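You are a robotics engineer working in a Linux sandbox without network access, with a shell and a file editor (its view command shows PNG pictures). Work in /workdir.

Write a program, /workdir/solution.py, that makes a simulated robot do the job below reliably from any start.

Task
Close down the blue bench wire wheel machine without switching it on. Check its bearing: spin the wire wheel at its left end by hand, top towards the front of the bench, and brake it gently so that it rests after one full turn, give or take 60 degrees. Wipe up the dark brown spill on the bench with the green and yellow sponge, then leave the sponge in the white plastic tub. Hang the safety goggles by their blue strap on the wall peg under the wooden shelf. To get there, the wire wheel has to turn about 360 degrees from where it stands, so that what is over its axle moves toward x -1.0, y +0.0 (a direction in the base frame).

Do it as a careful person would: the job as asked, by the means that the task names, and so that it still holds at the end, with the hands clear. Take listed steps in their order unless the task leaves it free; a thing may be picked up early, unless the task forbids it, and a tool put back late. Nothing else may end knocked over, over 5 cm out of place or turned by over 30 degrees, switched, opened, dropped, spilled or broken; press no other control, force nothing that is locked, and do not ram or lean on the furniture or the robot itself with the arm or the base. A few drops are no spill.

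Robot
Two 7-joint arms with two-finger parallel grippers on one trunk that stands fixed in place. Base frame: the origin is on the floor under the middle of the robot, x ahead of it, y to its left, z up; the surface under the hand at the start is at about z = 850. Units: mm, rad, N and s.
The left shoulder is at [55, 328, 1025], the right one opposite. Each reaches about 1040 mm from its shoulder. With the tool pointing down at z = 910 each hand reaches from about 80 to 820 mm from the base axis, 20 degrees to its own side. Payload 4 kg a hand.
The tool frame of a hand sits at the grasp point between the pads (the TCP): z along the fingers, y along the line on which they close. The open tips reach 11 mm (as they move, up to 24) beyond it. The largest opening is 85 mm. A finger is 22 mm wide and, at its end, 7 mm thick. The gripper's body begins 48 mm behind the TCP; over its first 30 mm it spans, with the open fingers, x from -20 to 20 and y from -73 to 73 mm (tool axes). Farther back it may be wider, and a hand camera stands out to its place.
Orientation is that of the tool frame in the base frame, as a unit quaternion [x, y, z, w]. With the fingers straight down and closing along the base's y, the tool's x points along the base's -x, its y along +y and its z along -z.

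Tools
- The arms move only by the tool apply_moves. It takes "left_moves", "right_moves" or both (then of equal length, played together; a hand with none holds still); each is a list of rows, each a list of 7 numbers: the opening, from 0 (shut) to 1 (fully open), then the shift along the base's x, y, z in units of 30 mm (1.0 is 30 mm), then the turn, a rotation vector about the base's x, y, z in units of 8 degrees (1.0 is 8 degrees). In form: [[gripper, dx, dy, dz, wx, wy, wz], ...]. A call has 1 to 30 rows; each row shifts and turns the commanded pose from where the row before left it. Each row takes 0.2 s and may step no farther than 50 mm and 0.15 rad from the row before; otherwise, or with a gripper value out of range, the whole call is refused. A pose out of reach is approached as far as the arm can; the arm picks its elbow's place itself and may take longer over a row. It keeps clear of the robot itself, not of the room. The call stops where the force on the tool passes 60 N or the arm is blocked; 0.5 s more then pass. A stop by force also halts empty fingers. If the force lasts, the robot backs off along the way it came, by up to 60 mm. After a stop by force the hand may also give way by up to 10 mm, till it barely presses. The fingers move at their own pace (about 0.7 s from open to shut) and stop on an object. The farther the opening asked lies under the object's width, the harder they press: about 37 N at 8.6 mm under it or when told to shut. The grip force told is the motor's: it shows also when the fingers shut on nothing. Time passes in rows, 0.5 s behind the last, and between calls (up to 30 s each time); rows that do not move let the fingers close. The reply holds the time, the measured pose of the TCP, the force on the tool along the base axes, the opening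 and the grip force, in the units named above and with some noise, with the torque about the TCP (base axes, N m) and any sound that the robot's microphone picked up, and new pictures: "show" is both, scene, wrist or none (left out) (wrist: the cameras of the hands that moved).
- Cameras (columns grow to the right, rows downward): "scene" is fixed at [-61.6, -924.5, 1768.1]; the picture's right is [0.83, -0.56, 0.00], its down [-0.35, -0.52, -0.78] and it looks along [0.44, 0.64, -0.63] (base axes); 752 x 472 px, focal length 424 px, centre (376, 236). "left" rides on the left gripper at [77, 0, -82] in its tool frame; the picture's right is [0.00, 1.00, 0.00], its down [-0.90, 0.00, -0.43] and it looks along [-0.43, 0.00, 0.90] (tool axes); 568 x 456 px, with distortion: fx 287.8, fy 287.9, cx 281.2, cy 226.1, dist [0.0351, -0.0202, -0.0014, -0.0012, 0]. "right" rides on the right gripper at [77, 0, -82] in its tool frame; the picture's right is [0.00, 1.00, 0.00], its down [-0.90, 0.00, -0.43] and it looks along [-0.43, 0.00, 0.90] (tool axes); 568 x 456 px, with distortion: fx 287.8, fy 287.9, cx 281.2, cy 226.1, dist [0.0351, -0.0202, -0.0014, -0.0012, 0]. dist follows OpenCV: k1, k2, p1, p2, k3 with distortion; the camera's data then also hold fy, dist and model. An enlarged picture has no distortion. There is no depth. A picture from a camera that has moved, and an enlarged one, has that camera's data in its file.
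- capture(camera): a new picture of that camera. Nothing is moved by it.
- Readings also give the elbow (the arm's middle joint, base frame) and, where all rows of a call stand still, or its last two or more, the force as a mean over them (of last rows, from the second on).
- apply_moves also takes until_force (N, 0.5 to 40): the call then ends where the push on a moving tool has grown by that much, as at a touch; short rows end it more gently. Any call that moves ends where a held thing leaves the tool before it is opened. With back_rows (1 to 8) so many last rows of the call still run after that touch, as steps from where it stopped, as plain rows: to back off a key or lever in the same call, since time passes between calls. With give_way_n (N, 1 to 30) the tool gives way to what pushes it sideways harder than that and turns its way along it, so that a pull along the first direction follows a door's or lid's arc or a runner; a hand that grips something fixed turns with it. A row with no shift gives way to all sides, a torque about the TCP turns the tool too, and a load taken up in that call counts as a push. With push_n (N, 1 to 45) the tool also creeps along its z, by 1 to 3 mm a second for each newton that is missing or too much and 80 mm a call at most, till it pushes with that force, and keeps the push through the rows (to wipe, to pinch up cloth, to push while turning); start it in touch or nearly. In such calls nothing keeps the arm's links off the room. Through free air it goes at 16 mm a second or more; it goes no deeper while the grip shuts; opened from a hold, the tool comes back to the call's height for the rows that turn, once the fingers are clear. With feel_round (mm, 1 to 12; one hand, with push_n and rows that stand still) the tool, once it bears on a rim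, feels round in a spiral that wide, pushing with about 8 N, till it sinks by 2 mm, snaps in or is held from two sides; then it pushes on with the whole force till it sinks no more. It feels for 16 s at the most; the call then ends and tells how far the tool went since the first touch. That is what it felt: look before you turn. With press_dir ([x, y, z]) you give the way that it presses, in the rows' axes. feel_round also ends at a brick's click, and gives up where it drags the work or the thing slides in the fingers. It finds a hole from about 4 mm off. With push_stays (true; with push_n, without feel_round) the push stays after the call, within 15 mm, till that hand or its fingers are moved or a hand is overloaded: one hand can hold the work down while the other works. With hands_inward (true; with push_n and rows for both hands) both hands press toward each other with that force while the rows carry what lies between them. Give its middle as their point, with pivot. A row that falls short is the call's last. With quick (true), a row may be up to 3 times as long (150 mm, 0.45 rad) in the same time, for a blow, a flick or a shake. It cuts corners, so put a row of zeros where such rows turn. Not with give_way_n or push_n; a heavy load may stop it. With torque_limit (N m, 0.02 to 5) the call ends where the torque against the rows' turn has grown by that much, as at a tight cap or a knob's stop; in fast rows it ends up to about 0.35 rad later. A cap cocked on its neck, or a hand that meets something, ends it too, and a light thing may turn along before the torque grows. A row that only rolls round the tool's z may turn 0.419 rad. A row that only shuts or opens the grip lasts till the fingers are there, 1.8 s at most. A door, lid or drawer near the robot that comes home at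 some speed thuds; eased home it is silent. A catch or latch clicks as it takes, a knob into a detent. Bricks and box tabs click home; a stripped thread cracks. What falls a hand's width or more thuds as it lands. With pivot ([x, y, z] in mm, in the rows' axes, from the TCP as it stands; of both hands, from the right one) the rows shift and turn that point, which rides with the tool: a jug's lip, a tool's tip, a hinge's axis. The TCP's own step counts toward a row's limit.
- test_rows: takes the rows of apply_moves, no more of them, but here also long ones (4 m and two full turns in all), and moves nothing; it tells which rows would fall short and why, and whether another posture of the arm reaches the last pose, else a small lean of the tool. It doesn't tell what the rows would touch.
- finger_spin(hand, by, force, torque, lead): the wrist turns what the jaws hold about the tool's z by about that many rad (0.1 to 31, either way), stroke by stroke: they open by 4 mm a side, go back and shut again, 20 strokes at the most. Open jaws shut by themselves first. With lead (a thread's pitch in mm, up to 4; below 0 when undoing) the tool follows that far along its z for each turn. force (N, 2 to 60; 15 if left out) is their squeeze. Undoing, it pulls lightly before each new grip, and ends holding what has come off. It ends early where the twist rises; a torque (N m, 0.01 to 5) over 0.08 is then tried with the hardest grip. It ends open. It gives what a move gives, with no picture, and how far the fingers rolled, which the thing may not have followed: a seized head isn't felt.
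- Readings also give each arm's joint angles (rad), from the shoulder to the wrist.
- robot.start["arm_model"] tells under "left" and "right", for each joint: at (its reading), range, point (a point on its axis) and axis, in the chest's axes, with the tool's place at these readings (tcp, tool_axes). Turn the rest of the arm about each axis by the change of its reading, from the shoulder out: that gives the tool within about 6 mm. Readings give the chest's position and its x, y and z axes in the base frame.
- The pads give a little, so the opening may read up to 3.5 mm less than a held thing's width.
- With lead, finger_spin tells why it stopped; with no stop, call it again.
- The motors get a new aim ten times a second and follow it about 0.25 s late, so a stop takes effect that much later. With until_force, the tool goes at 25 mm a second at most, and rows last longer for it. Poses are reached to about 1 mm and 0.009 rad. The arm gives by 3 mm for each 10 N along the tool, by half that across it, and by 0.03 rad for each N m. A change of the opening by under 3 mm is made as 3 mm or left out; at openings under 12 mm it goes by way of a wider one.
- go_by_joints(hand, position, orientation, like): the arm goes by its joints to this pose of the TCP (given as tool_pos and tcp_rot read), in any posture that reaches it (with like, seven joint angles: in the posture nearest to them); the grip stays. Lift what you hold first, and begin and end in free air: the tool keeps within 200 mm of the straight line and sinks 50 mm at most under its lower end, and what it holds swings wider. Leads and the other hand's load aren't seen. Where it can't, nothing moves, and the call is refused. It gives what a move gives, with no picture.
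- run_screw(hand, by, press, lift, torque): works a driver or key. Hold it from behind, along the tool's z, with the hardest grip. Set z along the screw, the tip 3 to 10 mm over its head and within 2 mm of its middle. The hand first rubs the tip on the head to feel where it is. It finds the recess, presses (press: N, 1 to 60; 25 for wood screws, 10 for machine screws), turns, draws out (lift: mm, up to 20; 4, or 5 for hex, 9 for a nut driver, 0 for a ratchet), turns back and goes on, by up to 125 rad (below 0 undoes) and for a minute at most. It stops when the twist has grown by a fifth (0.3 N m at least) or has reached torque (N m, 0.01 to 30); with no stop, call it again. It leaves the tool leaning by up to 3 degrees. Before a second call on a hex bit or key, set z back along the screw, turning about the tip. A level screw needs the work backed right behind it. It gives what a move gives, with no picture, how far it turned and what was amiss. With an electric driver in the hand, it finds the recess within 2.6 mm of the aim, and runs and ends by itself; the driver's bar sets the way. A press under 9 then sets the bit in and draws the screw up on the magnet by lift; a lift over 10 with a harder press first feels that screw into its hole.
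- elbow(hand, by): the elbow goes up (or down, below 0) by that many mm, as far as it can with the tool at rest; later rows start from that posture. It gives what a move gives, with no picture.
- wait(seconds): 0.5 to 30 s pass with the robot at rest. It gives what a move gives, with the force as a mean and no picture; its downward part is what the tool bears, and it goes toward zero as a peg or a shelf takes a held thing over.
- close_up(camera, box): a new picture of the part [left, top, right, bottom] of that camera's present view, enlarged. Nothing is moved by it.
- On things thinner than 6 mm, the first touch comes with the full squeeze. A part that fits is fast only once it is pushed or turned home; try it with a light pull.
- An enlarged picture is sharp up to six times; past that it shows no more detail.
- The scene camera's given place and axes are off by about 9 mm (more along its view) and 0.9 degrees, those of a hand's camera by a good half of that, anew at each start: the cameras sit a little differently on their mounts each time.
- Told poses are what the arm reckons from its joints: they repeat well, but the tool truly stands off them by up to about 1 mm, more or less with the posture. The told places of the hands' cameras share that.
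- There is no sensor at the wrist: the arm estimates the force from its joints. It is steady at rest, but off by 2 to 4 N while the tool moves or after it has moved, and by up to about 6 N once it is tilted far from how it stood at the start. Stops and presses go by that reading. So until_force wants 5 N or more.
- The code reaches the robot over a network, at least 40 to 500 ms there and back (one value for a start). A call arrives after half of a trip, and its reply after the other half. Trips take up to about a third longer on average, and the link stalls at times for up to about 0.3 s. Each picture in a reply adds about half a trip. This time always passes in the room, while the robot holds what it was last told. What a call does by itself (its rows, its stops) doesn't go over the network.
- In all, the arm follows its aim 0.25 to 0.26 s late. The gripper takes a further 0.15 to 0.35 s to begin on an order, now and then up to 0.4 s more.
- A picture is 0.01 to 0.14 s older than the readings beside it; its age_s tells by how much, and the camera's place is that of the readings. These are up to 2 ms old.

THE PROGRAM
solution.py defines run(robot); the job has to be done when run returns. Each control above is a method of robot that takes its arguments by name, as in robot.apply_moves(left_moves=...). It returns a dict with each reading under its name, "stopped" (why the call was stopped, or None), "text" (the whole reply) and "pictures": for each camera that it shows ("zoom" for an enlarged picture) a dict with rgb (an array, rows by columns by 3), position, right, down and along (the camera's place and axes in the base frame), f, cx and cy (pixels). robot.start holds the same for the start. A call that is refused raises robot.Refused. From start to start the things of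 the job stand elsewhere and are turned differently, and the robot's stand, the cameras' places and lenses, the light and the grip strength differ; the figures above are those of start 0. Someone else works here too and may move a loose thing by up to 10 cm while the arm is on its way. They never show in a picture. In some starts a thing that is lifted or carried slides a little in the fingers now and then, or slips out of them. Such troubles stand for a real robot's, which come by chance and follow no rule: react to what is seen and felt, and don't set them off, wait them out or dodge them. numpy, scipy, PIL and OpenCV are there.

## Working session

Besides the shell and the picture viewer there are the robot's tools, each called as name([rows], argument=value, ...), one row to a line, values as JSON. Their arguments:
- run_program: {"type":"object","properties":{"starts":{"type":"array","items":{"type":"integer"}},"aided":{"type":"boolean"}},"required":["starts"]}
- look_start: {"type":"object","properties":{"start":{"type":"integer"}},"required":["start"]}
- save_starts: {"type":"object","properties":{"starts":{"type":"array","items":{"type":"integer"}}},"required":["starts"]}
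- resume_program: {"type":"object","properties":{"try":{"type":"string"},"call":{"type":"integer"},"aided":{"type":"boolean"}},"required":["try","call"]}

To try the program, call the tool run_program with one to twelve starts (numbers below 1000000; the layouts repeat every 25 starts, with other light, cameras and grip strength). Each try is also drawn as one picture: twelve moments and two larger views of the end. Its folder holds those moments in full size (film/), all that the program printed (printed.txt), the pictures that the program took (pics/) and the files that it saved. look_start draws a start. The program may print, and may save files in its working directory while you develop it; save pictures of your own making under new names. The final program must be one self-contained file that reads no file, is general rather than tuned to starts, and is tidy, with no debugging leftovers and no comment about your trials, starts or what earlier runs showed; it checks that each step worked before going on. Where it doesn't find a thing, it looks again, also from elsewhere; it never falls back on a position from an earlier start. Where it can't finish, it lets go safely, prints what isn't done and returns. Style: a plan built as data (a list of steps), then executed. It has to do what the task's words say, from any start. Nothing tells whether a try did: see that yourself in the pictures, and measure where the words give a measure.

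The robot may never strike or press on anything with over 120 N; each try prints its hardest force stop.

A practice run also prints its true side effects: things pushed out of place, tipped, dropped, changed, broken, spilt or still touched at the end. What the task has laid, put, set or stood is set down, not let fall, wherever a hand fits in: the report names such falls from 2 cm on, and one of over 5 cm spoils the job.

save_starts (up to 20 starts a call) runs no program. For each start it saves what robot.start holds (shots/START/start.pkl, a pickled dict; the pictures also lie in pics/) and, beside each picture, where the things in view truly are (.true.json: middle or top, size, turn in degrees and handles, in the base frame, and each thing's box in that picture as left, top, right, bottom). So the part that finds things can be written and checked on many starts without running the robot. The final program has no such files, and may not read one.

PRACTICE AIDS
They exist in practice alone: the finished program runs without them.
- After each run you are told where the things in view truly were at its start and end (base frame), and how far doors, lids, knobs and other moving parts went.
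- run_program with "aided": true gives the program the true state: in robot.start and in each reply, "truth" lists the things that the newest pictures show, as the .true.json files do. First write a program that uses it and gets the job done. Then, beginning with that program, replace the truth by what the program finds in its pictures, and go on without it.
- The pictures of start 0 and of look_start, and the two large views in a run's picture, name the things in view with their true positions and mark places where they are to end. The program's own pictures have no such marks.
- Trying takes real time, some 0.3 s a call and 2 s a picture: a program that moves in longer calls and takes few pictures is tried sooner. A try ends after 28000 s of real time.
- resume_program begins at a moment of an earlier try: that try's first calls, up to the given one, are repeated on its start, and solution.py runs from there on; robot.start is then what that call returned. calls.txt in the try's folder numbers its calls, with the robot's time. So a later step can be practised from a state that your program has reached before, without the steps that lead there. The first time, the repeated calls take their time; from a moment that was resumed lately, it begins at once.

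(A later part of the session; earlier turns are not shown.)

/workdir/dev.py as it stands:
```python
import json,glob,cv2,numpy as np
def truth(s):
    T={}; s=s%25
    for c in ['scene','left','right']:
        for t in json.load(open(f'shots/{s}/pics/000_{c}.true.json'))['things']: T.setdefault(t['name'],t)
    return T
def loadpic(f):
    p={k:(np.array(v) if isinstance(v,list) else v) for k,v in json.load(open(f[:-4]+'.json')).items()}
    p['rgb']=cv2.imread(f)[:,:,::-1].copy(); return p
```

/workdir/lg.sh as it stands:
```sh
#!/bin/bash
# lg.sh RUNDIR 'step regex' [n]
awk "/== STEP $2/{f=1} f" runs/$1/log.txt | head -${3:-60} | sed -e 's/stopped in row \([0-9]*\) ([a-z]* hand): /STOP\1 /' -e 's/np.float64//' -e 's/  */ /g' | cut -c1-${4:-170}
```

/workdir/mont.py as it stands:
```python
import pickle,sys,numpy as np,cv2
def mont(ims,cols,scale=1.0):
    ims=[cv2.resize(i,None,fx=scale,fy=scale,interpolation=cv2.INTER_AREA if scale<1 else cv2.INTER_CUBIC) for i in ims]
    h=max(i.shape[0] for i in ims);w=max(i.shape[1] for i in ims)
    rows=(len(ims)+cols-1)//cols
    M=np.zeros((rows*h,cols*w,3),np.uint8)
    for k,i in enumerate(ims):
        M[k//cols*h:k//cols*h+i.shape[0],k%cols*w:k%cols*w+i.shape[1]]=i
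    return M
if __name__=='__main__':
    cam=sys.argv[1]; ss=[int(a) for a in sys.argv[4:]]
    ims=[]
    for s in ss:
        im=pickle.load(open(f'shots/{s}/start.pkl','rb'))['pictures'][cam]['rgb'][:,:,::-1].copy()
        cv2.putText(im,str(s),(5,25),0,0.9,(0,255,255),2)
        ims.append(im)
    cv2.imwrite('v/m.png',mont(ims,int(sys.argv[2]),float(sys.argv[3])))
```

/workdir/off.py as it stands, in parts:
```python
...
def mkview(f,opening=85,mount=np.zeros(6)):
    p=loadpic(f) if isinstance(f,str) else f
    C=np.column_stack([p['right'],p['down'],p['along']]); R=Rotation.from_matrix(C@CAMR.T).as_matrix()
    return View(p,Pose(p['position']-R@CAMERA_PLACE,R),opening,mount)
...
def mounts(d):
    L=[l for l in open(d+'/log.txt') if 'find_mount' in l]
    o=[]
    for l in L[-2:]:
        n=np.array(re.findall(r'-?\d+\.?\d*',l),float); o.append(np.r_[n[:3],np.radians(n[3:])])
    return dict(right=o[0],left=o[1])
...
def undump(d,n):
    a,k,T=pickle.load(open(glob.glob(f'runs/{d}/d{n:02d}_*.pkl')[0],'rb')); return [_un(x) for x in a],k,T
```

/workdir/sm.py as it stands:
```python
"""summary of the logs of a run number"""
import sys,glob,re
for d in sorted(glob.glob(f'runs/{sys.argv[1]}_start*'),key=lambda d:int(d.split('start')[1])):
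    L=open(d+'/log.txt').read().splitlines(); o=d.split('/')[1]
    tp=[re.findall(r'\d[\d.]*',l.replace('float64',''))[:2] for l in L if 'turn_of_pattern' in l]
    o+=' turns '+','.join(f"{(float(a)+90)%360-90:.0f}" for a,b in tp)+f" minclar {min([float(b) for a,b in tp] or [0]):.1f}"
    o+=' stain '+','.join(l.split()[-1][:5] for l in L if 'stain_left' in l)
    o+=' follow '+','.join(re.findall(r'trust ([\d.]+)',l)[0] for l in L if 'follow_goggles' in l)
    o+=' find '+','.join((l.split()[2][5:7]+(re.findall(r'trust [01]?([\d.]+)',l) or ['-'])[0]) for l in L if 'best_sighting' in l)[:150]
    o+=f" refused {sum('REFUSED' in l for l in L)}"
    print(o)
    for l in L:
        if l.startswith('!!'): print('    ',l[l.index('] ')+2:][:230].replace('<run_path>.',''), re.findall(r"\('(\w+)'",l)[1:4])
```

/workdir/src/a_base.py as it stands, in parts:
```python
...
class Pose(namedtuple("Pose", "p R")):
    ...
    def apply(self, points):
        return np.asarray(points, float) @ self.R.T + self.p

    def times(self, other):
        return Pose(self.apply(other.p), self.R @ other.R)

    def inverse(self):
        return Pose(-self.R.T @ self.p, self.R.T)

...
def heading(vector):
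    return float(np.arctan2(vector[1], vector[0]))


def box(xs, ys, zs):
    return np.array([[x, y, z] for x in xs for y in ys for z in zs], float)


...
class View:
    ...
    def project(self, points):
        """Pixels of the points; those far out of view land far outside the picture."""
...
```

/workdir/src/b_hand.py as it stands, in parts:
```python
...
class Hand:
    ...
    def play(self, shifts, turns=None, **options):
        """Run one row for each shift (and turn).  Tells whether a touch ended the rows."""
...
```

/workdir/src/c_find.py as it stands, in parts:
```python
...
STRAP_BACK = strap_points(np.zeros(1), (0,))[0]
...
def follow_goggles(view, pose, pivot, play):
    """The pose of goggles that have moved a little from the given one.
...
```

run_program(starts=[202,203,204,205,206,207,208,209,210,213,214,220], aided=true)

```text
start 202: the program ran to its end; ended at 338 s after 164 calls; force stops 0; side effects: none; picture: runs/014_start202/film.png
truly, at the start (base frame, mm): wire wheel middle [800.0, -48.0, 980.0], turned to 0.0 degrees (shut 0.0, open 360.0); sponge middle [367.0, 151.0, 866.0]; plastic tub middle [404.0, 359.0, 873.0], turned 157.0 degrees; safety goggles middle [562.0, -274.0, 887.0], turned 56.0 degrees; tape measure middle [630.0, 263.0, 883.0], turned -70.0 degrees; hammer middle [630.0, 543.0, 866.0], turned -86.0 degrees; steel bar middle [590.0, 80.0, 856.0], turned -90.0 degrees
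truly, at the end (base frame, mm): wire wheel middle [800.0, -48.0, 980.0], turned to 360.4 degrees (shut 0.0, open 360.0); sponge middle [404.0, 361.0, 870.0]; plastic tub middle [404.0, 359.0, 873.0], turned 157.0 degrees; safety goggles middle [935.0, -3.0, 1226.0], turned -79.0 degrees
truly, parts that move: wire wheel turns from 0 (shut) to 360 (open) degrees: 0 at the start, -1.5 to 360.4 on the way, 360.4 at the end; wire wheel switch turns from 0 (shut) to 35 (open) degrees: -0 at the start, -0 to -0 on the way, -0 at the end
All is done.

start 203: the program ran to its end; ended at 387 s after 181 calls; force stops 0; side effects: none; picture: runs/014_start203/film.png
truly, at the start (base frame, mm): wire wheel middle [700.0, -148.0, 980.0], turned to 0.0 degrees (shut 0.0, open 360.0); sponge middle [388.0, -2.0, 866.0]; plastic tub middle [266.0, 411.0, 873.0], turned -99.0 degrees; safety goggles middle [587.0, -465.0, 887.0], turned -154.0 degrees; tape measure middle [530.0, 254.0, 883.0], turned -70.0 degrees; hammer middle [530.0, 534.0, 866.0], turned -86.0 degrees; wire wheel switch middle [617.0, -238.0, 885.0], turned to -0.0 degrees (shut 0.0, open 35.0); pliers middle [642.0, 352.0, 858.0], turned -85.0 degrees; steel bar middle [490.0, -20.0, 856.0], turned -90.0 degrees; nut middle [665.0, 132.0, 868.0], turned -121.0 degrees; wing nut middle [684.0, 156.0, 874.0], turned -157.0 degrees; steel bar middle [540.0, -20.0, 856.0], turned -87.0 degrees
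truly, at the end (base frame, mm): wire wheel middle [700.0, -148.0, 980.0], turned to 359.8 degrees (shut 0.0, open 360.0); sponge middle [263.0, 409.0, 870.0]; plastic tub middle [266.0, 411.0, 873.0], turned -99.0 degrees; safety goggles middle [836.0, -100.0, 1225.0], turned -82.0 degrees; hammer middle [530.0, 534.0, 866.0], turned -86.0 degrees
truly, parts that move: wire wheel turns from 0 (shut) to 360 (open) degrees: 0 at the start, -1.6 to 359.8 on the way, 359.8 at the end; wire wheel switch turns from 0 (shut) to 35 (open) degrees: -0 at the start, -0 to -0 on the way, -0 at the end
All is done.

start 204: the program ran to its end; ended at 344 s after 158 calls; force stops 0; side effects: none; picture: runs/014_start204/film.png
truly, at the start (base frame, mm): wire wheel middle [800.0, -48.0, 980.0], turned to 0.0 degrees (shut 0.0, open 360.0); sponge middle [441.0, 105.0, 866.0]; plastic tub middle [411.0, 311.0, 873.0], turned 165.0 degrees; safety goggles middle [510.0, -318.0, 887.0], turned -119.0 degrees; tape measure middle [585.0, 300.0, 883.0], turned -70.0 degrees; hammer middle [585.0, 580.0, 866.0], turned -86.0 degrees; pliers middle [697.0, 398.0, 858.0], turned -85.0 degrees; steel bar middle [590.0, 80.0, 856.0], turned -90.0 degrees
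truly, at the end (base frame, mm): wire wheel middle [800.0, -48.0, 980.0], turned to 348.2 degrees (shut 0.0, open 360.0); sponge middle [412.0, 311.0, 870.0]; plastic tub middle [411.0, 311.0, 873.0], turned 165.0 degrees; safety goggles middle [936.0, -2.0, 1225.0], turned -87.0 degrees
truly, parts that move: wire wheel turns from 0 (shut) to 360 (open) degrees: 0 at the start, -1.7 to 348.2 on the way, 348.2 at the end; wire wheel switch turns from 0 (shut) to 35 (open) degrees: -0 at the start, -0 to -0 on the way, -0 at the end
All is done.

start 205: the program ran to its end; ended at 722 s after 397 calls; force stops 0; side effects: white tub was pushed out of place; white tub is still touched; sponge is still touched; picture: runs/014_start205/film.png
truly, at the start (base frame, mm): wire wheel middle [700.0, -348.0, 980.0], turned to 0.0 degrees (shut 0.0, open 360.0); sponge middle [265.0, -112.0, 866.0]; plastic tub middle [254.0, 285.0, 873.0], turned 86.0 degrees; safety goggles middle [288.0, -489.0, 887.0], turned -166.0 degrees; steel bar middle [490.0, -220.0, 856.0], turned -90.0 degrees; hammer middle [493.0, 280.0, 866.0], turned -86.0 degrees; sanding block middle [493.0, 500.0, 865.0], turned -10.0 degrees; steel bar middle [540.0, -220.0, 856.0], turned -87.0 degrees; cross screwdriver middle [593.0, 340.0, 865.0], turned -82.0 degrees; wire wheel switch middle [617.0, -438.0, 885.0], turned to -0.0 degrees (shut 0.0, open 35.0); flat screwdriver middle [653.0, 340.0, 865.0], turned -93.0 degrees; pliers middle [605.0, 98.0, 858.0], turned -85.0 degrees; nut middle [663.0, -166.0, 868.0], turned 139.0 degrees; wire brush middle [723.0, 350.0, 870.0], turned -88.0 degrees; tape measure middle [493.0, 0.0, 883.0], turned -70.0 degrees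; bolt middle [661.0, -128.0, 873.0], turned 90.0 degrees
truly, at the end (base frame, mm): wire wheel middle [700.0, -348.0, 980.0], turned to 361.5 degrees (shut 0.0, open 360.0); sponge middle [286.0, -464.0, 1229.0]; plastic tub middle [310.0, -479.0, 1217.0], turned -29.0 degrees; safety goggles middle [288.0, -489.0, 887.0], turned -166.0 degrees; sanding block middle [493.0, 500.0, 865.0], turned -10.0 degrees
truly, parts that move: wire wheel turns from 0 (shut) to 360 (open) degrees: 0 at the start, -1.3 to 361.5 on the way, 361.5 at the end; wire wheel switch turns from 0 (shut) to 35 (open) degrees: -0 at the start, -0 to -0 on the way, -0 at the end
Could not yet leave the sponge in the tub: the sponge is not seen in the tub.
Could not yet leave the sponge in the tub: the sponge is nowhere to be seen.
Could not yet leave the sponge in the tub: the sponge is nowhere to be seen.
Could not yet leave the sponge in the tub: the sponge is nowhere to be seen.
Could not yet leave the sponge in the tub: the sponge is nowhere to be seen.
Could not yet hang the goggles on the peg: the peg is nowhere to be seen.
Could not yet hang the goggles on the peg: the peg is nowhere to be seen.
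Could not yet hang the goggles on the peg: the peg is nowhere to be seen.
Could not yet hang the goggles on the peg: the peg is nowhere to be seen.
Could not yet hang the goggles on the peg: the peg is nowhere to be seen.
Not done: leave the sponge in the tub; hang the goggles on the peg.

start 206: the program ran to its end; ended at 342 s after 195 calls; force stops 0; side effects: none; picture: runs/014_start206/film.png
truly, at the start (base frame, mm): wire wheel middle [650.0, -148.0, 980.0], turned to 0.0 degrees (shut 0.0, open 360.0); sponge middle [192.0, 19.0, 866.0]; plastic tub middle [242.0, 405.0, 873.0], turned 145.0 degrees; safety goggles middle [305.0, -331.0, 887.0], turned 30.0 degrees; wall peg top [810.0, -100.0, 1304.0], turned -90.0 degrees; hammer middle [494.0, 480.0, 866.0], turned -86.0 degrees; tape measure middle [495.0, 200.0, 883.0], turned -70.0 degrees; wire wheel switch middle [567.0, -238.0, 885.0], turned to -0.0 degrees (shut 0.0, open 35.0); pliers middle [606.0, 298.0, 858.0], turned -85.0 degrees; cross screwdriver middle [594.0, 540.0, 865.0], turned -82.0 degrees; steel bar middle [440.0, -20.0, 856.0], turned -90.0 degrees; steel bar middle [490.0, -20.0, 856.0], turned -87.0 degrees; wing nut middle [648.0, 102.0, 874.0], turned -157.0 degrees; flat screwdriver middle [654.0, 540.0, 865.0], turned -93.0 degrees; nut middle [629.0, 78.0, 868.0], turned -121.0 degrees
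truly, at the end (base frame, mm): wire wheel middle [650.0, -148.0, 980.0], turned to 360.1 degrees (shut 0.0, open 360.0); sponge middle [237.0, 403.0, 870.0]; plastic tub middle [243.0, 405.0, 873.0], turned 145.0 degrees; safety goggles middle [764.0, -104.0, 1224.0], turned -132.0 degrees; wall peg top [810.0, -100.0, 1304.0], turned -90.0 degrees; hammer middle [494.0, 480.0, 866.0], turned -86.0 degrees
truly, parts that move: wire wheel turns from 0 (shut) to 360 (open) degrees: 0 at the start, -1.1 to 360.1 on the way, 360.1 at the end; wire wheel switch turns from 0 (shut) to 35 (open) degrees: -0 at the start, -0 to -0 on the way, -0 at the end
Could not yet hang the goggles on the peg: the hand met something on its way to the peg.
Could not yet hang the goggles on the peg: the hand met something on its way to the peg.
All is done.

start 207: the program ran to its end; ended at 318 s after 174 calls; force stops 0; side effects: none; picture: runs/014_start207/film.png
truly, at the start (base frame, mm): wire wheel middle [750.0, -198.0, 980.0], turned to 0.0 degrees (shut 0.0, open 360.0); sponge middle [308.0, -14.0, 866.0]; plastic tub middle [328.0, 360.0, 873.0], turned -126.0 degrees; safety goggles middle [497.0, -407.0, 887.0], turned -60.0 degrees; hammer middle [580.0, 487.0, 866.0], turned -86.0 degrees; tape measure middle [580.0, 207.0, 883.0], turned -70.0 degrees; wire wheel switch middle [667.0, -288.0, 885.0], turned to -0.0 degrees (shut 0.0, open 35.0); pliers middle [692.0, 305.0, 858.0], turned -85.0 degrees; steel bar middle [540.0, -70.0, 856.0], turned -90.0 degrees; steel bar middle [590.0, -70.0, 856.0], turned -87.0 degrees
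truly, at the end (base frame, mm): wire wheel middle [750.0, -198.0, 980.0], turned to 361.1 degrees (shut 0.0, open 360.0); sponge middle [327.0, 359.0, 870.0]; plastic tub middle [328.0, 360.0, 873.0], turned -126.0 degrees; safety goggles middle [890.0, -151.0, 1226.0], turned -75.0 degrees
truly, parts that move: wire wheel turns from 0 (shut) to 360 (open) degrees: 0 at the start, -1.2 to 361.1 on the way, 361.1 at the end; wire wheel switch turns from 0 (shut) to 35 (open) degrees: -0 at the start, -0 to -0 on the way, -0 at the end
All is done.

start 208: the program ran to its end; ended at 319 s after 175 calls; force stops 0; side effects: none; picture: runs/014_start208/film.png
truly, at the start (base frame, mm): wire wheel middle [650.0, -148.0, 980.0], turned to 0.0 degrees (shut 0.0, open 360.0); sponge middle [200.0, 66.0, 866.0]; plastic tub middle [245.0, 378.0, 873.0], turned 141.0 degrees; safety goggles middle [328.0, -412.0, 887.0], turned -106.0 degrees; tape measure middle [480.0, 246.0, 883.0], turned -70.0 degrees; hammer middle [480.0, 526.0, 866.0], turned -86.0 degrees; wire wheel switch middle [567.0, -238.0, 885.0], turned to -0.0 degrees (shut 0.0, open 35.0); pliers middle [592.0, 344.0, 858.0], turned -85.0 degrees; wing nut middle [634.0, 148.0, 874.0], turned -157.0 degrees; nut middle [615.0, 124.0, 868.0], turned -121.0 degrees; steel bar middle [440.0, -20.0, 856.0], turned -90.0 degrees; cross screwdriver middle [580.0, 586.0, 865.0], turned -82.0 degrees; steel bar middle [490.0, -20.0, 856.0], turned -87.0 degrees; nut middle [666.0, 148.0, 868.0], turned -84.0 degrees; washer middle [622.0, 94.0, 865.0], turned 128.0 degrees; bolt middle [648.0, 118.0, 873.0], turned 90.0 degrees
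truly, at the end (base frame, mm): wire wheel middle [650.0, -148.0, 980.0], turned to 354.9 degrees (shut 0.0, open 360.0); sponge middle [239.0, 377.0, 870.0]; plastic tub middle [247.0, 378.0, 873.0], turned 141.0 degrees; safety goggles middle [788.0, -100.0, 1225.0], turned -86.0 degrees; hammer middle [480.0, 526.0, 866.0], turned -86.0 degrees
truly, parts that move: wire wheel turns from 0 (shut) to 360 (open) degrees: 0 at the start, -0.2 to 354.9 on the way, 354.9 at the end; wire wheel switch turns from 0 (shut) to 35 (open) degrees: -0 at the start, -0 to -0 on the way, -0 at the end
All is done.

start 209: the program ran to its end; ended at 307 s after 165 calls; force stops 0; side effects: none; picture: runs/014_start209/film.png
truly, at the start (base frame, mm): wire wheel middle [750.0, -98.0, 980.0], turned to 0.0 degrees (shut 0.0, open 360.0); sponge middle [379.0, 112.0, 866.0]; plastic tub middle [363.0, 288.0, 873.0], turned -152.0 degrees; safety goggles middle [460.0, -305.0, 887.0], turned -97.0 degrees; hammer middle [580.0, 493.0, 866.0], turned -86.0 degrees; tape measure middle [580.0, 213.0, 883.0], turned -70.0 degrees; wire wheel switch middle [667.0, -188.0, 885.0], turned to -0.0 degrees (shut 0.0, open 35.0); pliers middle [692.0, 311.0, 858.0], turned -85.0 degrees; steel bar middle [540.0, 30.0, 856.0], turned -90.0 degrees
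truly, at the end (base frame, mm): wire wheel middle [750.0, -98.0, 980.0], turned to 347.7 degrees (shut 0.0, open 360.0); sponge middle [362.0, 286.0, 870.0]; plastic tub middle [363.0, 287.0, 873.0], turned -152.0 degrees; safety goggles middle [891.0, -51.0, 1225.0], turned -76.0 degrees
truly, parts that move: wire wheel turns from 0 (shut) to 360 (open) degrees: 0 at the start, -1.2 to 348.4 on the way, 347.7 at the end; wire wheel switch turns from 0 (shut) to 35 (open) degrees: -0 at the start, -0 to -0 on the way, -0 at the end
All is done.

start 210: the program ran to its end; ended at 362 s after 165 calls; force stops 0; side effects: none; picture: runs/014_start210/film.png
truly, at the start (base frame, mm): wire wheel middle [750.0, -298.0, 980.0], turned to 0.0 degrees (shut 0.0, open 360.0); sponge middle [342.0, -71.0, 866.0]; plastic tub middle [415.0, 305.0, 873.0], turned -65.0 degrees; safety goggles middle [368.0, -545.0, 887.0], turned 160.0 degrees; steel bar middle [540.0, -170.0, 856.0], turned -90.0 degrees; hammer middle [580.0, 289.0, 866.0], turned -86.0 degrees; sanding block middle [580.0, 509.0, 865.0], turned -10.0 degrees; wire wheel switch middle [667.0, -388.0, 885.0], turned to -0.0 degrees (shut 0.0, open 35.0); steel bar middle [590.0, -170.0, 856.0], turned -87.0 degrees; cross screwdriver middle [680.0, 349.0, 865.0], turned -82.0 degrees
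truly, at the end (base frame, mm): wire wheel middle [750.0, -298.0, 980.0], turned to 360.7 degrees (shut 0.0, open 360.0); sponge middle [416.0, 308.0, 870.0]; plastic tub middle [414.0, 303.0, 873.0], turned -65.0 degrees; safety goggles middle [887.0, -251.0, 1225.0], turned -78.0 degrees
truly, parts that move: wire wheel turns from 0 (shut) to 360 (open) degrees: 0 at the start, -1.1 to 360.7 on the way, 360.7 at the end; wire wheel switch turns from 0 (shut) to 35 (open) degrees: -0 at the start, -0 to -0 on the way, -0 at the end
All is done.

start 213: the program ran to its end; ended at 372 s after 181 calls; force stops 0; side effects: none; picture: runs/014_start213/film.png
truly, at the start (base frame, mm): wire wheel middle [650.0, -148.0, 980.0], turned to 0.0 degrees (shut 0.0, open 360.0); sponge middle [216.0, -16.0, 866.0]; plastic tub middle [230.0, 430.0, 873.0], turned -145.0 degrees; safety goggles middle [483.0, -360.0, 887.0], turned 118.0 degrees; tape measure middle [480.0, 234.0, 883.0], turned -70.0 degrees; hammer middle [480.0, 514.0, 866.0], turned -86.0 degrees; wire wheel switch middle [567.0, -238.0, 885.0], turned to -0.0 degrees (shut 0.0, open 35.0); pliers middle [592.0, 332.0, 858.0], turned -85.0 degrees; wing nut middle [634.0, 136.0, 874.0], turned -157.0 degrees; cross screwdriver middle [580.0, 574.0, 865.0], turned -82.0 degrees; nut middle [615.0, 112.0, 868.0], turned -121.0 degrees; steel bar middle [440.0, -20.0, 856.0], turned -90.0 degrees; steel bar middle [490.0, -20.0, 856.0], turned -87.0 degrees; nut middle [666.0, 136.0, 868.0], turned -84.0 degrees; washer middle [622.0, 82.0, 865.0], turned 128.0 degrees; bolt middle [648.0, 106.0, 873.0], turned 90.0 degrees
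truly, at the end (base frame, mm): wire wheel middle [650.0, -148.0, 980.0], turned to 360.5 degrees (shut 0.0, open 360.0); sponge middle [226.0, 427.0, 870.0]; plastic tub middle [232.0, 431.0, 873.0], turned -145.0 degrees; safety goggles middle [779.0, -101.0, 1226.0], turned -126.0 degrees; hammer middle [480.0, 514.0, 866.0], turned -86.0 degrees
truly, parts that move: wire wheel turns from 0 (shut) to 360 (open) degrees: 0 at the start, -0.9 to 360.5 on the way, 360.5 at the end; wire wheel switch turns from 0 (shut) to 35 (open) degrees: -0 at the start, -0 to -0 on the way, -0 at the end
All is done.

start 214: the program ran to its end; ended at 352 s after 190 calls; force stops 0; side effects: none; picture: runs/014_start214/film.png
truly, at the start (base frame, mm): wire wheel middle [650.0, -298.0, 980.0], turned to 0.0 degrees (shut 0.0, open 360.0); sponge middle [329.0, -15.0, 866.0]; plastic tub middle [246.0, 144.0, 873.0], turned -13.0 degrees; safety goggles middle [372.0, -450.0, 887.0], turned 173.0 degrees; hammer middle [480.0, 360.0, 866.0], turned -86.0 degrees; wire wheel switch middle [567.0, -388.0, 885.0], turned to -0.0 degrees (shut 0.0, open 35.0); steel bar middle [440.0, -170.0, 856.0], turned -90.0 degrees; steel bar middle [490.0, -170.0, 856.0], turned -87.0 degrees; cross screwdriver middle [580.0, 420.0, 865.0], turned -82.0 degrees; tape measure middle [480.0, 80.0, 883.0], turned -70.0 degrees; pliers middle [592.0, 178.0, 858.0], turned -85.0 degrees; sanding block middle [480.0, 580.0, 865.0], turned -10.0 degrees; flat screwdriver middle [640.0, 420.0, 865.0], turned -93.0 degrees; wire brush middle [710.0, 430.0, 870.0], turned -88.0 degrees; washer middle [622.0, -72.0, 865.0], turned 128.0 degrees
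truly, at the end (base frame, mm): wire wheel middle [650.0, -298.0, 980.0], turned to 360.0 degrees (shut 0.0, open 360.0); sponge middle [246.0, 140.0, 870.0]; plastic tub middle [246.0, 142.0, 873.0], turned -13.0 degrees; safety goggles middle [788.0, -252.0, 1225.0], turned -66.0 degrees; sanding block middle [480.0, 580.0, 865.0], turned -10.0 degrees; wire wheel switch middle [567.0, -388.0, 885.0], turned to -0.0 degrees (shut 0.0, open 35.0)
truly, parts that move: wire wheel turns from 0 (shut) to 360 (open) degrees: 0 at the start, -0.5 to 360 on the way, 360 at the end; wire wheel switch turns from 0 (shut) to 35 (open) degrees: -0 at the start, -0 to -0 on the way, -0 at the end
All is done.

start 220: the program ran to its end; ended at 395 s after 183 calls; force stops 0; side effects: none; picture: runs/014_start220/film.png
truly, at the start (base frame, mm): wire wheel middle [800.0, -248.0, 980.0], turned to 0.0 degrees (shut 0.0, open 360.0); sponge middle [421.0, -19.0, 866.0]; plastic tub middle [370.0, 381.0, 873.0], turned 54.0 degrees; safety goggles middle [517.0, -468.0, 887.0], turned 176.0 degrees; hammer middle [630.0, 423.0, 866.0], turned -86.0 degrees; tape measure middle [630.0, 144.0, 883.0], turned -70.0 degrees; steel bar middle [590.0, -120.0, 856.0], turned -90.0 degrees; wire wheel switch middle [717.0, -338.0, 885.0], turned to -0.0 degrees (shut 0.0, open 35.0); steel bar middle [640.0, -120.0, 856.0], turned -87.0 degrees
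truly, at the end (base frame, mm): wire wheel middle [800.0, -248.0, 980.0], turned to 355.3 degrees (shut 0.0, open 360.0); sponge middle [372.0, 379.0, 870.0]; plastic tub middle [371.0, 380.0, 873.0], turned 54.0 degrees; safety goggles middle [517.0, -468.0, 887.0], turned 176.0 degrees
truly, parts that move: wire wheel turns from 0 (shut) to 360 (open) degrees: 0 at the start, -1.2 to 355.3 on the way, 355.3 at the end; wire wheel switch turns from 0 (shut) to 35 (open) degrees: -0 at the start, -0 to -0 on the way, -0 at the end
Could not yet hang the goggles on the peg: the strap is out of reach.
Could not yet hang the goggles on the peg: the strap is out of reach.
Could not yet hang the goggles on the peg: the strap is out of reach.
Could not yet hang the goggles on the peg: the strap is out of reach.
Could not yet hang the goggles on the peg: the strap is out of reach.
Not done: hang the goggles on the peg.
```

```bash
cd /workdir; python sm.py 014 | cut -c1-260 | uniq; ./lg.sh 014_start205 leave 26 175
```

```text
014_start202 turns 49,54,48,54,52,56,32,15,0 minclar 3.7 stain 0.0 follow 0.54,0.62,0.61,1.00 find ma.92,sp.96,sp.95,tu.93,go.98,sp.93,tu.49,sp.93,tu.92,go.62 refused 0
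014_start203 turns 38,37,42,38,40,38,34,42,32,18,0 minclar 4.6 stain 0.0 follow 0.62,0.63,0.62,0.96 find ma.79,sp.00,sp.96,tu.88,go.73,sp.94,tu.48,sp.91,tu.91,go.99 refused 1
014_start204 turns 58,58,57,40,71,32,32,0 minclar 4.1 stain 0.0 follow 0.63,0.62,0.63,0.97 find ma.70,sp.99,sp.95,tu.92,go.00,sp.95,tu.48,sp.93,tu-,go.61 refused 1
014_start205 turns 46,61,57,54,54,60,28,0 minclar 5.1 stain 0.0 follow  find ma.87,sp.99,sp.93,tu.88,go.91,sp.96,tu.49,sp-,tu-,sp-,sp-,sp-,sp-,sp-,sp-,sp-,sp-,sp-,sp-,sp-,sp-,sp-,sp-,sp-,sp-,sp-,sp-,sp-,sp-,sp-,sp-,sp-,sp-,sp-, refused 5
     Trouble: the sponge is not seen in the tub ['stow_sponge']
     Trouble: the sponge is nowhere to be seen ['stow_sponge', 'take_sponge', 'home_in']
     Trouble: the peg is nowhere to be seen ['hang_goggles', 'locate_peg']
014_start206 turns 40,39,42,37,42,41,32,36,34,16,0 minclar 4.4 stain 0.0 follow 0.57,0.57,0.55,0.52,0.55,0.57,0.57,0.97 find ma.72,sp.97,sp.94,tu.87,go.00,sp.96,tu.49,sp.92,tu.95,go.63 refused 0
     Trouble: the hand met something on its way to the peg ['hang_goggles']
014_start207 turns 42,43,44,44,40,41,48,33,24,0 minclar 5.9 stain 0.0 follow 0.60,0.61,0.60,0.99 find ma.87,sp.96,sp.95,tu.94,go.99,sp.95,tu.49,sp.91,tu.94,go.65 refused 1
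014_start208 turns 40,44,41,40,42,43,41,32,32,0 minclar 5.2 stain 0.0 follow 0.65,0.66,0.64,0.96 find ma.84,sp.97,sp.96,tu.88,go.00,sp.93,tu.48,sp.91,tu.90,go.89 refused 1
014_start209 turns 47,48,49,48,53,32,36,33,0 minclar 4.7 stain 0.0 follow 0.59,0.59,0.58,1.00 find ma.80,sp.97,sp.94,tu.90,go.00,sp.94,tu.50,sp.91,tu.93,go.94 refused 0
014_start210 turns 71,71,56,56,58,32,16,0 minclar 4.1 stain 0.0 follow 0.59,0.60,0.60,1.00 find ma.93,sp.97,sp.94,tu.92,go.00,sp.93,tu.45,sp.94,tu.94,go.71,go.61 refused 1
014_start213 turns 42,38,42,40,40,40,32,38,32,17,0 minclar 5.5 stain 0.0 follow 0.59,0.55,0.58,0.98 find ma.64,sp.98,sp.93,tu.87,go.98,sp.96,tu.54,sp.92,tu.93,go.58,go.65 refused 1
014_start214 turns 34,40,60,42,35,36,32,33,33,15,0 minclar 5.6 stain 0.0 follow 0.59,0.58,0.58,0.99 find ma.00,sp.98,sp.95,tu.92,go.00,sp.94,tu.50,sp.92,tu.92,go.96,go.68,go.99 refused 1
014_start220 turns 57,61,53,50,44,57,33,0 minclar 6.4 stain 0.0 follow  find ma.65,sp.97,sp.94,tu.94,go.90,sp.95,sp.95,tu.48,sp.93,tu.94,go-,go-,go.81,go-,go-,go.81,go-,go-,go.81,go.27 refused 0
     Trouble: the strap is out of reach ['hang_goggles', 'take_goggles', 'home_in']
== STEP leave the sponge in the tub
 107 t195 go r [ 307.5 -1.8 1062.7] F [ 0.7 -2.4 -0.4] w 38.1 g 6.9 q [ 0.9 0.3 -0.1 1.4 0. 1.5 -0.8] 
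 108 t199 go r [ 237.4 229.7 1060.6] F [ 0. -1.7 0. ] w 38.1 g 7.0 q [ 1.2 0.7 -0. 0.8 0. 1.6 0.2] 
 109 t200 ap r [255.5 287.2 964.7] F [-0.7 -1.9 -0.4] w 38.1 g 7.1 q [ 1.3 0.9 -0. 0.7 0. 1.6 0.2] 
 110 capture {'camera': 'right'}
# dump 2
# best_sighting find_tub [253.9 285.5 850. ] yaw 85 trust 0.49 None
 111 t201 ap r [254. 284.5 964.4] F [-0.2 -2.8 0. ] w 38.1 g 7.6 q [ 1.2 0.9 -0. 0.7 0. 1.5 0.2] 
 112 t205 ap r [253.7 287.5 890. ] F [-0.7 -2.9 4.5] w 38.5 g 8.8 q [ 1.3 0.9 -0. 0.9 0. 1.3 0.2] {'until_force': 8.0} STOP19 the force on the tool changed by as much as was a
 113 t206 ap r [253.6 286.4 887.8] F [-0.4 -2.1 0.8] w 70.0 g 0.1 q [ 1.3 0.9 -0. 0.9 0. 1.3 0.2] 
 114 t207 ap r [253.5 284.2 965.3] F [ 0.3 -2.1 -2.3] w 70.0 g 0.0 q [ 1.3 0.9 -0. 0.7 0. 1.5 0.2] 
 115 t208 ap r [253.4 284.3 964.1] F [-0.4 -2.6 -1.2] w 84.0 g 0.1 q [ 1.3 0.9 -0. 0.7 0. 1.5 0.2] 
 116 t210 ap r [ 239.3 237.2 1050.1] F [ 0.5 -0.9 -1.1] w 84.0 g 0.1 q [ 1.3 0.7 -0. 0.8 0. 1.6 0.2] 
 117 capture {'camera': 'right'}
# dump 3
# best_sighting find_sponge None
# dump 4
# best_sighting find_tub None
!! TROUBLE [('carry_out', 1370), ('stow_sponge', 1198)] <run_path>.Trouble: the sponge is not seen in the tub
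 118 t212 ap r [ 196.4 97.5 1230.2] F [-0.6 -2.5 0.3] w 84.3 g 0.0 q [ 1.2 0.4 -0. 0.8 0. 2. 0.2] 
 119 t214 go r [ 252.6 -192.3 1230.4] F [ 0. -1.7 -0.2] w 84.0 g 0.0 q [ 0.6 -0.1 -0. 1.4 0. 1.9 0.1] 
 120 t218 go r [ 309.7 -480.5 1230. ] F [ 0.1 -1.2 -1. ] w 84.3 g 0.1 q [-0.4 -0. 0.2 1.3 0. 1.9 0. ] 
 121 t220 ap r [ 380.2 -333.7 1229.7] F [ 0.1 -3.2 1. ] w 84.3 g 0.1 q [-0.1 0.1 -0.1 1.2 0. 1.9 0. ] 
 122 capture {'camera': 'right'}
# dump 5
# best_sighting find_sponge None
```

```bash
cd /workdir && grep -v "dump\|capture" runs/014_start206/log.txt | awk '/find_peg  \[/{f=1} f' | sed -e 's/  */ /g' -e 's/stopped in row \([0-9]*\) ([a-z]* hand): /STOP\1 /' | cut -c1-165 | sed -n '1p;14,60p'; grep -A12 "dump" runs/014_start220/log.txt | grep "find_goggles\|dump" | head -30 | tail -14; grep find_peg runs/014_start220/log.txt
```

```text
# find_peg [ 812.1 -99.2 1305. ]
# in hand back [ 62.1 -26.8 11. ] turned [-6.1 1. -5.6] moved [ 0.3 -0.1 -5.9]
 161 t279 ap r [ 303.7 -254.6 1279.6] F [ 1.4 1.5 -2.3] w 5.3 g 42.8 q [ 0.2 -0.1 -0. 1.1 -0. 2. 2.6] 
 162 t282 go r [ 359.3 -236.2 1285.5] F [ 0.2 -0.6 -2.9] w 5.3 g 41.9 q [ 0.1 -0.4 -0. 1.6 -0.2 1.4 2.4] 
 163 t284 go r [ 414.1 -217.8 1291.7] F [-0.9 -0.4 0. ] w 5.3 g 42.3 q [ 0.1 -0.5 -0. 1.9 -0.5 0.7 2.2] 
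 164 t287 go r [ 469.2 -199.5 1297.9] F [-1.2 -1.4 -0.6] w 5.3 g 42.1 q [ 0.2 -0.5 -0. 2.2 -0.7 0.1 2.1] 
 165 t290 go r [ 524.5 -181. 1303.5] F [-0.6 -1.2 -2.3] w 5.3 g 42.3 q [ 0.6 -0.2 0. 2.2 -1. -0.6 1.9] 
 166 t293 go r [ 579.9 -162.7 1310.1] F [-0.4 0.5 -1.1] w 5.3 g 42.2 q [ 0.8 0.2 -0. 2. -1.2 -1.3 1.7] 
# follow_goggles [ 624. -116.1 1268. ] yaw -117 trust 0.57 None
# in hand back [ 63. -23.8 2.1] turned [-7.1 -2.3 0. ] moved [ 0.9 3. -8.9]
 168 t295 ap r [ 694.1 -161.3 1300.6] F [-1.7 -0.8 -0.8] w 5.3 g 42.5 q [ 0.6 0.3 0.1 1.8 -1. -0.9 1.4] 
# follow_goggles [ 730.4 -102.4 1266.7] yaw -107 trust 0.55 None
# in hand back [ 62.9 -23.6 1.7] turned [0.3 1. 0.2] moved [-0.1 0.2 -0.5]
 170 t296 ap r [ 697.6 -160.1 1301. ] F [ 0.4 -0.9 -0.9] w 5.3 g 42.7 q [ 0.6 0.3 0.1 1.8 -1. -0.9 1.4] 
 171 t300 ap r [ 779.2 -164.6 1305.3] F [-1. -2.5 0.3] w 5.3 g 42.4 q [ 0.5 0.4 0.1 1.6 -1. -0.8 1.4] {'until_force': 8.0} STOP19 the force on the tool changed by as
!! TROUBLE [('carry_out', 1370), ('hang_goggles', 1317)] <run_path>.Trouble: the hand met something on its way to the peg
 172 t302 ap r [ 698.2 -159.2 1299.8] F [-1.3 0.1 -0.9] w 5.3 g 42.4 q [ 0.6 0.3 0.1 1.8 -1. -0.9 1.4] 
 173 t303 ap r [ 597.7 -160.7 1301. ] F [-0.1 -0.5 -1. ] w 5.3 g 41.9 q [ 0.8 0.1 0. 2. -1.1 -1.1 1.4] 
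# follow_goggles [ 633. -100.5 1267.9] yaw -106 trust 0.52 None
# in hand back [ 63.2 -22.9 0.7] turned [1.3 0.5 0.8] moved [ 0.3 0.7 -0.9]
 175 t305 ap r [ 702.7 -161. 1300.1] F [-0.6 0.1 -0.1] w 5.3 g 41.8 q [ 0.5 0.3 0.1 1.9 -0.7 -0.8 1.2] 
# follow_goggles [ 731.3 -91. 1264.3] yaw -86 trust 0.55 None
# in hand back [ 62. -25. 3.6] turned [8.8 8.3 0.5] moved [-1.2 -2. 2.9]
 177 t306 ap r [ 702.3 -161.5 1302.5] F [ 1. -2. -1.2] w 5.3 g 41.9 q [ 0.6 0.3 0.1 1.8 -0.8 -0.8 1.3] 
 178 t311 ap r [ 787.2 -163.3 1301.7] F [-4.1 -2.5 -0.3] w 6.0 g 43.3 q [ 0.5 0.4 0.1 1.6 -0.7 -0.6 1.2] {'until_force': 8.0} STOP19 the force on the tool changed by
!! TROUBLE [('carry_out', 1370), ('hang_goggles', 1317)] <run_path>.Trouble: the hand met something on its way to the peg
 179 t312 ap r [ 703.4 -160.3 1303.1] F [ 0.5 -0.2 -1.4] w 5.3 g 42.1 q [ 0.6 0.3 0.1 1.8 -0.8 -0.8 1.3] 
 180 t313 ap r [ 601.5 -161.8 1301.6] F [ 0.4 -1.2 -2.1] w 5.3 g 42.5 q [ 0.7 0.1 0. 2.1 -0.9 -0.9 1.4] 
# follow_goggles [ 630.9 -89.7 1265.6] yaw -89 trust 0.57 None
# in hand back [ 61.6 -24.5 7.7] turned [ 2.1 -3.4 2.4] moved [-0.4 0.5 4.1]
 182 t316 ap r [ 694.7 -160.5 1303.7] F [-0.8 -0.2 -1.5] w 5.3 g 42.4 q [ 0.6 0.3 0.1 1.9 -0.7 -0.9 1.2] 
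# follow_goggles [ 726.4 -89.4 1265.6] yaw -87 trust 0.57 None
# in hand back [ 61.2 -25.1 8.2] turned [0.8 0.3 0.2] moved [-0.4 -0.6 0.4]
 184 t317 ap r [ 699.7 -163.7 1304.5] F [-0.3 -0.6 -1.1] w 5.3 g 42.1 q [ 0.6 0.3 0.1 1.9 -0.7 -0.9 1.2] 
 185 t322 ap r [ 796.9 -163.9 1308.5] F [-2.9 -4.3 0.7] w 5.3 g 42.6 q [ 0.5 0.5 0.2 1.6 -0.7 -0.7 1.2] {'until_force': 8.0} 
 186 t324 ap r [ 796.8 -171.3 1297.6] F [-0.2 -4.9 1. ] w 5.3 g 42.5 q [ 0.5 0.5 0.1 1.6 -0.7 -0.8 1.1] {'until_force': 10.0} STOP9 the force on the tool changed by 
 187 t326 ap r [ 797.3 -169.9 1296.3] F [ 0.5 -1.9 -0.9] w 22.1 g 0.0 q [ 0.5 0.5 0.1 1.6 -0.7 -0.8 1.1] 
 188 t327 ap r [ 649.4 -158.9 1272.6] F [-0.1 -1.8 -0.3] w 22.1 g 0.1 q [ 0.7 0.3 0.1 2. -0.8 -1. 1.1] 
 189 t329 ap r [ 650. -159.7 1273. ] F [ 1. -1.8 0.8] w 85.1 g 0.0 q [ 0.7 0.3 0.1 2. -0.8 -1. 1.1] 
 190 t330 ap r [ 592.9 -128.3 1272.6] F [ 0. -1.7 -0.9] w 84.9 g 0.2 q [ 0.6 0. 0. 2.1 -0.8 -0.7 0.6] 
# follow_goggles [ 777. -132.8 1239.7] yaw -133 trust 0.97 None
 192 t333 go r [ 522.2 -216.3 1262.3] F [ 0.7 -0.3 0.6] w 85.1 g 0.0 q [ 0.3 -0.3 -0. 2.2 -0.6 -0.1 0.5] 
 193 t336 go r [ 451. -304. 1251.7] F [-1. 0. -0.8] w 85.1 g 0.0 q [-0.1 -0.5 0. 2. -0.4 0.6 0.3] 
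 194 t339 go r [ 380.9 -392.6 1240.1] F [ 0. 0.8 -1. ] w 85.1 g 0.0 q [-0.3 -0.4 0. 1.7 -0.2 1.2 0.2] 
 195 t342 go r [ 309.6 -480.1 1230.1] F [0.9 1.4 0.1] w 85.1 g 0.0 q [-0.4 -0. 0.1 1.3 0. 1.9 0. ] 
== END True turn 359.75 peg [ 812.1 -99.2 1305. ]
# dump 9
# best_sighting find_goggles None
# dump 10
# best_sighting find_goggles None
# dump 11
# best_sighting find_goggles [ 517.1 -469.   850. ] yaw 174 trust 0.81 None
# dump 12
# best_sighting find_goggles None
# dump 13
# best_sighting find_goggles None
# dump 14
# best_sighting find_goggles [ 516.8 -469.   850. ] yaw 172 trust 0.81 None
# dump 15
# best_sighting find_goggles [ 658.7 -428.3  850. ] yaw -97 trust 0.27 None
# find_peg  None
# find_peg  [ 961.2 -200.1 1303.9]
```

```bash
cd /workdir && cat > t15.py <<'E'
from off import *
import sys
def desc(p): return np.r_[p.apply([0,0,37]),np.degrees(heading(p.R[:,0])),np.degrees(np.arccos(p.R[2,2]))]
for d in sorted(glob.glob(f'runs/{sys.argv[1]}_start*')):
    first=None
    for f in sorted(glob.glob(d+'/d*_foll.pkl')):
        n=int(os.path.basename(f)[1:3]); (v,pose,pivot,play),k,T=undump(d[5:],n)
        if play[0]>10: continue
        if first is None: first=v.tool.inverse().times(pose)
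        t=T['safety goggles']; tt=np.r_[t['centre'],t['yaw'],t['tilt']]
        r=follow_goggles(v,pose,pivot,play); r2=follow_goggles(v,v.tool.times(first),pivot,play)
        def e(p):
            x=desc(p)-tt; x[3]=(x[3]+180)%360-180; x[:3]=v.tool.R.T@x[:3]; return x.round().astype(int)
        print(d[-3:],n,'side %+.0f'%np.sign(first.apply(STRAP_BACK)[1]),'w',v.opening,'rigid',e(v.tool.times(first)),'chain',e(r.pose),'fresh',e(r2.pose))
E
python t15.py 014
```

```text
202 6 side +1 w 4.4 rigid [3 0 1 0 0] chain [-1  5 19  0 17] fresh [-1  5 19  0 17]
202 7 side +1 w 4.8 rigid [ 4 -1  2  2  0] chain [ -2   5  17 -10  12] fresh [-2 -2  0 -3  2]
202 8 side +1 w 4.8 rigid [4 0 4 1 0] chain [ -2   5  15 -12   7] fresh [-1  2  3  1  3]
203 6 side +1 w 4.8 rigid [ 3 -1 -1 -1 -1] chain [-3  0  6 -5  5] fresh [-3  0  6 -5  5]
203 7 side +1 w 4.8 rigid [ 4 -1  0  0  0] chain [-3  0  8  3  6] fresh [-3  0  5  1  3]
203 8 side +1 w 4.4 rigid [ 4 -1  0  1 -1] chain [-4  1  9  4  5] fresh [-3  2  7  3  3]
204 6 side +1 w 4.8 rigid [ 3  1  1 -2 -1] chain [-3  3  9 -5  2] fresh [-3  3  9 -5  2]
204 7 side +1 w 4.8 rigid [1 3 0 1 0] chain [-6  7 10  2  7] fresh [-7  5  7  2  5]
204 8 side +1 w 4.8 rigid [0 3 0 2 0] chain [-6  7 10  3  5] fresh [-6  5  4  4  3]
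206 6 side -1 w 5.3 rigid [ 5 -1  1 -4 -1] chain [-1  1  2  1  6] fresh [-1  1  2  1  6]
206 7 side -1 w 5.3 rigid [ 5 -2  2 -3 -2] chain [  1   2  -1 -14   6] fresh [ 2 -1  1 -6  2]
206 8 side -1 w 5.3 rigid [ 5 -2  2 -2 -3] chain [  1   2  -1 -12   5] fresh [ 1 -2  7 -2  4]
206 9 side -1 w 5.3 rigid [ 4 -2  3 -3 -2] chain [  1   2  -2 -11   5] fresh [ 0 -3  8 -2  4]
206 10 side -1 w 5.3 rigid [ 5 -2  2 -2 -3] chain [-1  1  0  1  5] fresh [ 1 -4  8 -1  4]
206 11 side -1 w 5.3 rigid [ 3 -2  2 -3 -2] chain [ 0  1 -2  0  2] fresh [ 0 -2  7 -3  4]
206 12 side -1 w 5.3 rigid [ 4 -2  3 -3 -2] chain [ 0  0 -1  1  2] fresh [ 0 -3  8 -3  3]
207 6 side +1 w 4.4 rigid [ 2  0  0 -2  0] chain [-1  1  5 -5  4] fresh [-1  1  5 -5  4]
207 7 side +1 w 4.4 rigid [3 2 0 0 0] chain [-3  3  9  4  8] fresh [-3  2  6  2  6]
207 8 side +1 w 4.4 rigid [2 1 0 1 0] chain [-4  2  9  3  7] fresh [-3  1  2 -1  4]
208 6 side +1 w 5.3 rigid [ 4  1  1  0 -1] chain [-2  2  6 -2  4] fresh [-2  2  6 -2  4]
208 7 side +1 w 4.8 rigid [ 3  1  1  1 -1] chain [-2  2  9  4  6] fresh [-2  2  8  3  4]
208 8 side +1 w 4.8 rigid [2 1 1 1 0] chain [-3  2  9  4  6] fresh [-3  2  9  5  4]
209 6 side +1 w 5.3 rigid [                   5                    2                    1                   -1 -9223372036854775808] chain [ 1  1  6 -4  2] fresh [ 1  1  6 -4  2]
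209 7 side +1 w 4.4 rigid [ 4  1  0  5 -5] chain [-2  1  5  3  3] fresh [-2  2  7  2  4]
209 8 side +1 w 4.4 rigid [ 5  0  1  5 -4] chain [-2  0  6  4  5] fresh [-2  1  7  3  5]
210 7 side +1 w 4.3 rigid [ 5  2  1 -2  0] chain [ 0  1  0 -4  4] fresh [ 0  1  0 -4  4]
210 8 side +1 w 4.3 rigid [ 1  1 -1  1 -1] chain [-3  2  1  1  4] fresh [-4  1  2 -4  5]
210 9 side +1 w 4.3 rigid [3 1 0 1 0] chain [-4  2  4  1  5] fresh [-4  0 -3 -5  5]
213 7 side -1 w 5.5 rigid [ 5 -2  1 -6 -1] chain [-1  1  0 -3  4] fresh [-1  1  0 -3  4]
213 8 side -1 w 5.5 rigid [ 6 -1  1  1  0] chain [-2  5 -8  1  2] fresh [ 0  2 -5 -5  2]
213 9 side -1 w 5.5 rigid [ 6 -1  2  1  0] chain [-1  1  1  2  5] fresh [ 0  1 -3  7  5]
214 8 side +1 w 4.7 rigid [ 3  0  0 -1 -1] chain [ 1 -1  2 -4  3] fresh [ 1 -1  2 -4  3]
214 9 side +1 w 4.3 rigid [ 5  1  1  1 -1] chain [0 1 5 2 5] fresh [1 1 6 2 5]
214 10 side +1 w 4.3 rigid [5 1 1 1 0] chain [0 1 6 3 7] fresh [ 1  2  6 -1  5]/workdir/t15.py:3: RuntimeWarning: invalid value encountered in arccos
  def desc(p): return np.r_[p.apply([0,0,37]),np.degrees(heading(p.R[:,0])),np.degrees(np.arccos(p.R[2,2]))]
/workdir/t15.py:13: RuntimeWarning: invalid value encountered in cast
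  x=desc(p)-tt; x[3]=(x[3]+180)%360-180; x[:3]=v.tool.R.T@x[:3]; return x.round().astype(int)
```

```bash
cd /workdir && python - <<'E'
from off import *
from mont import mont
d='runs/013_start101'; m=mounts(d)['right']; P=np.array([860+2.8,-50,1304.-1])
out=[]
B=[((-35, 60), (82, 400), (-130, -53)), ((-35, -5), (-108, -94), (30, 53)),((-5, 25), (-108, -94), (7, 53)), ((25, 60), (-108, -94), (-16, 53)),((-60, 60), (-400, 400), (53, 80))]
for n in (165,169,174,180):
    v=mkview(f'{d}/pics/{n}_right.png',85,m); k=3
    im=cv2.resize(v.rgb[...,::-1],None,fx=k,fy=k,interpolation=cv2.INTER_CUBIC)
    for b in B:
        c=box(*b)+P
        for i in range(8):
            for j in range(i):
                if np.count_nonzero(c[i]!=c[j])==1:
                    pts=(v.project(np.linspace(c[i],c[j],12))+0.5)*k-0.5
                    cv2.polylines(im,[pts.astype(np.int32)],False,(0,0,255),1)
    c=(v.project(P+[10,20,-40])*k).astype(int)
    out.append(im[max(c[1]-300,0):max(c[1]-300,0)+560,max(c[0]-420,0):max(c[0]-420,0)+900])
cv2.imwrite('v/m.png',mont(out,2,1))
E
```

```text
(no output)
```

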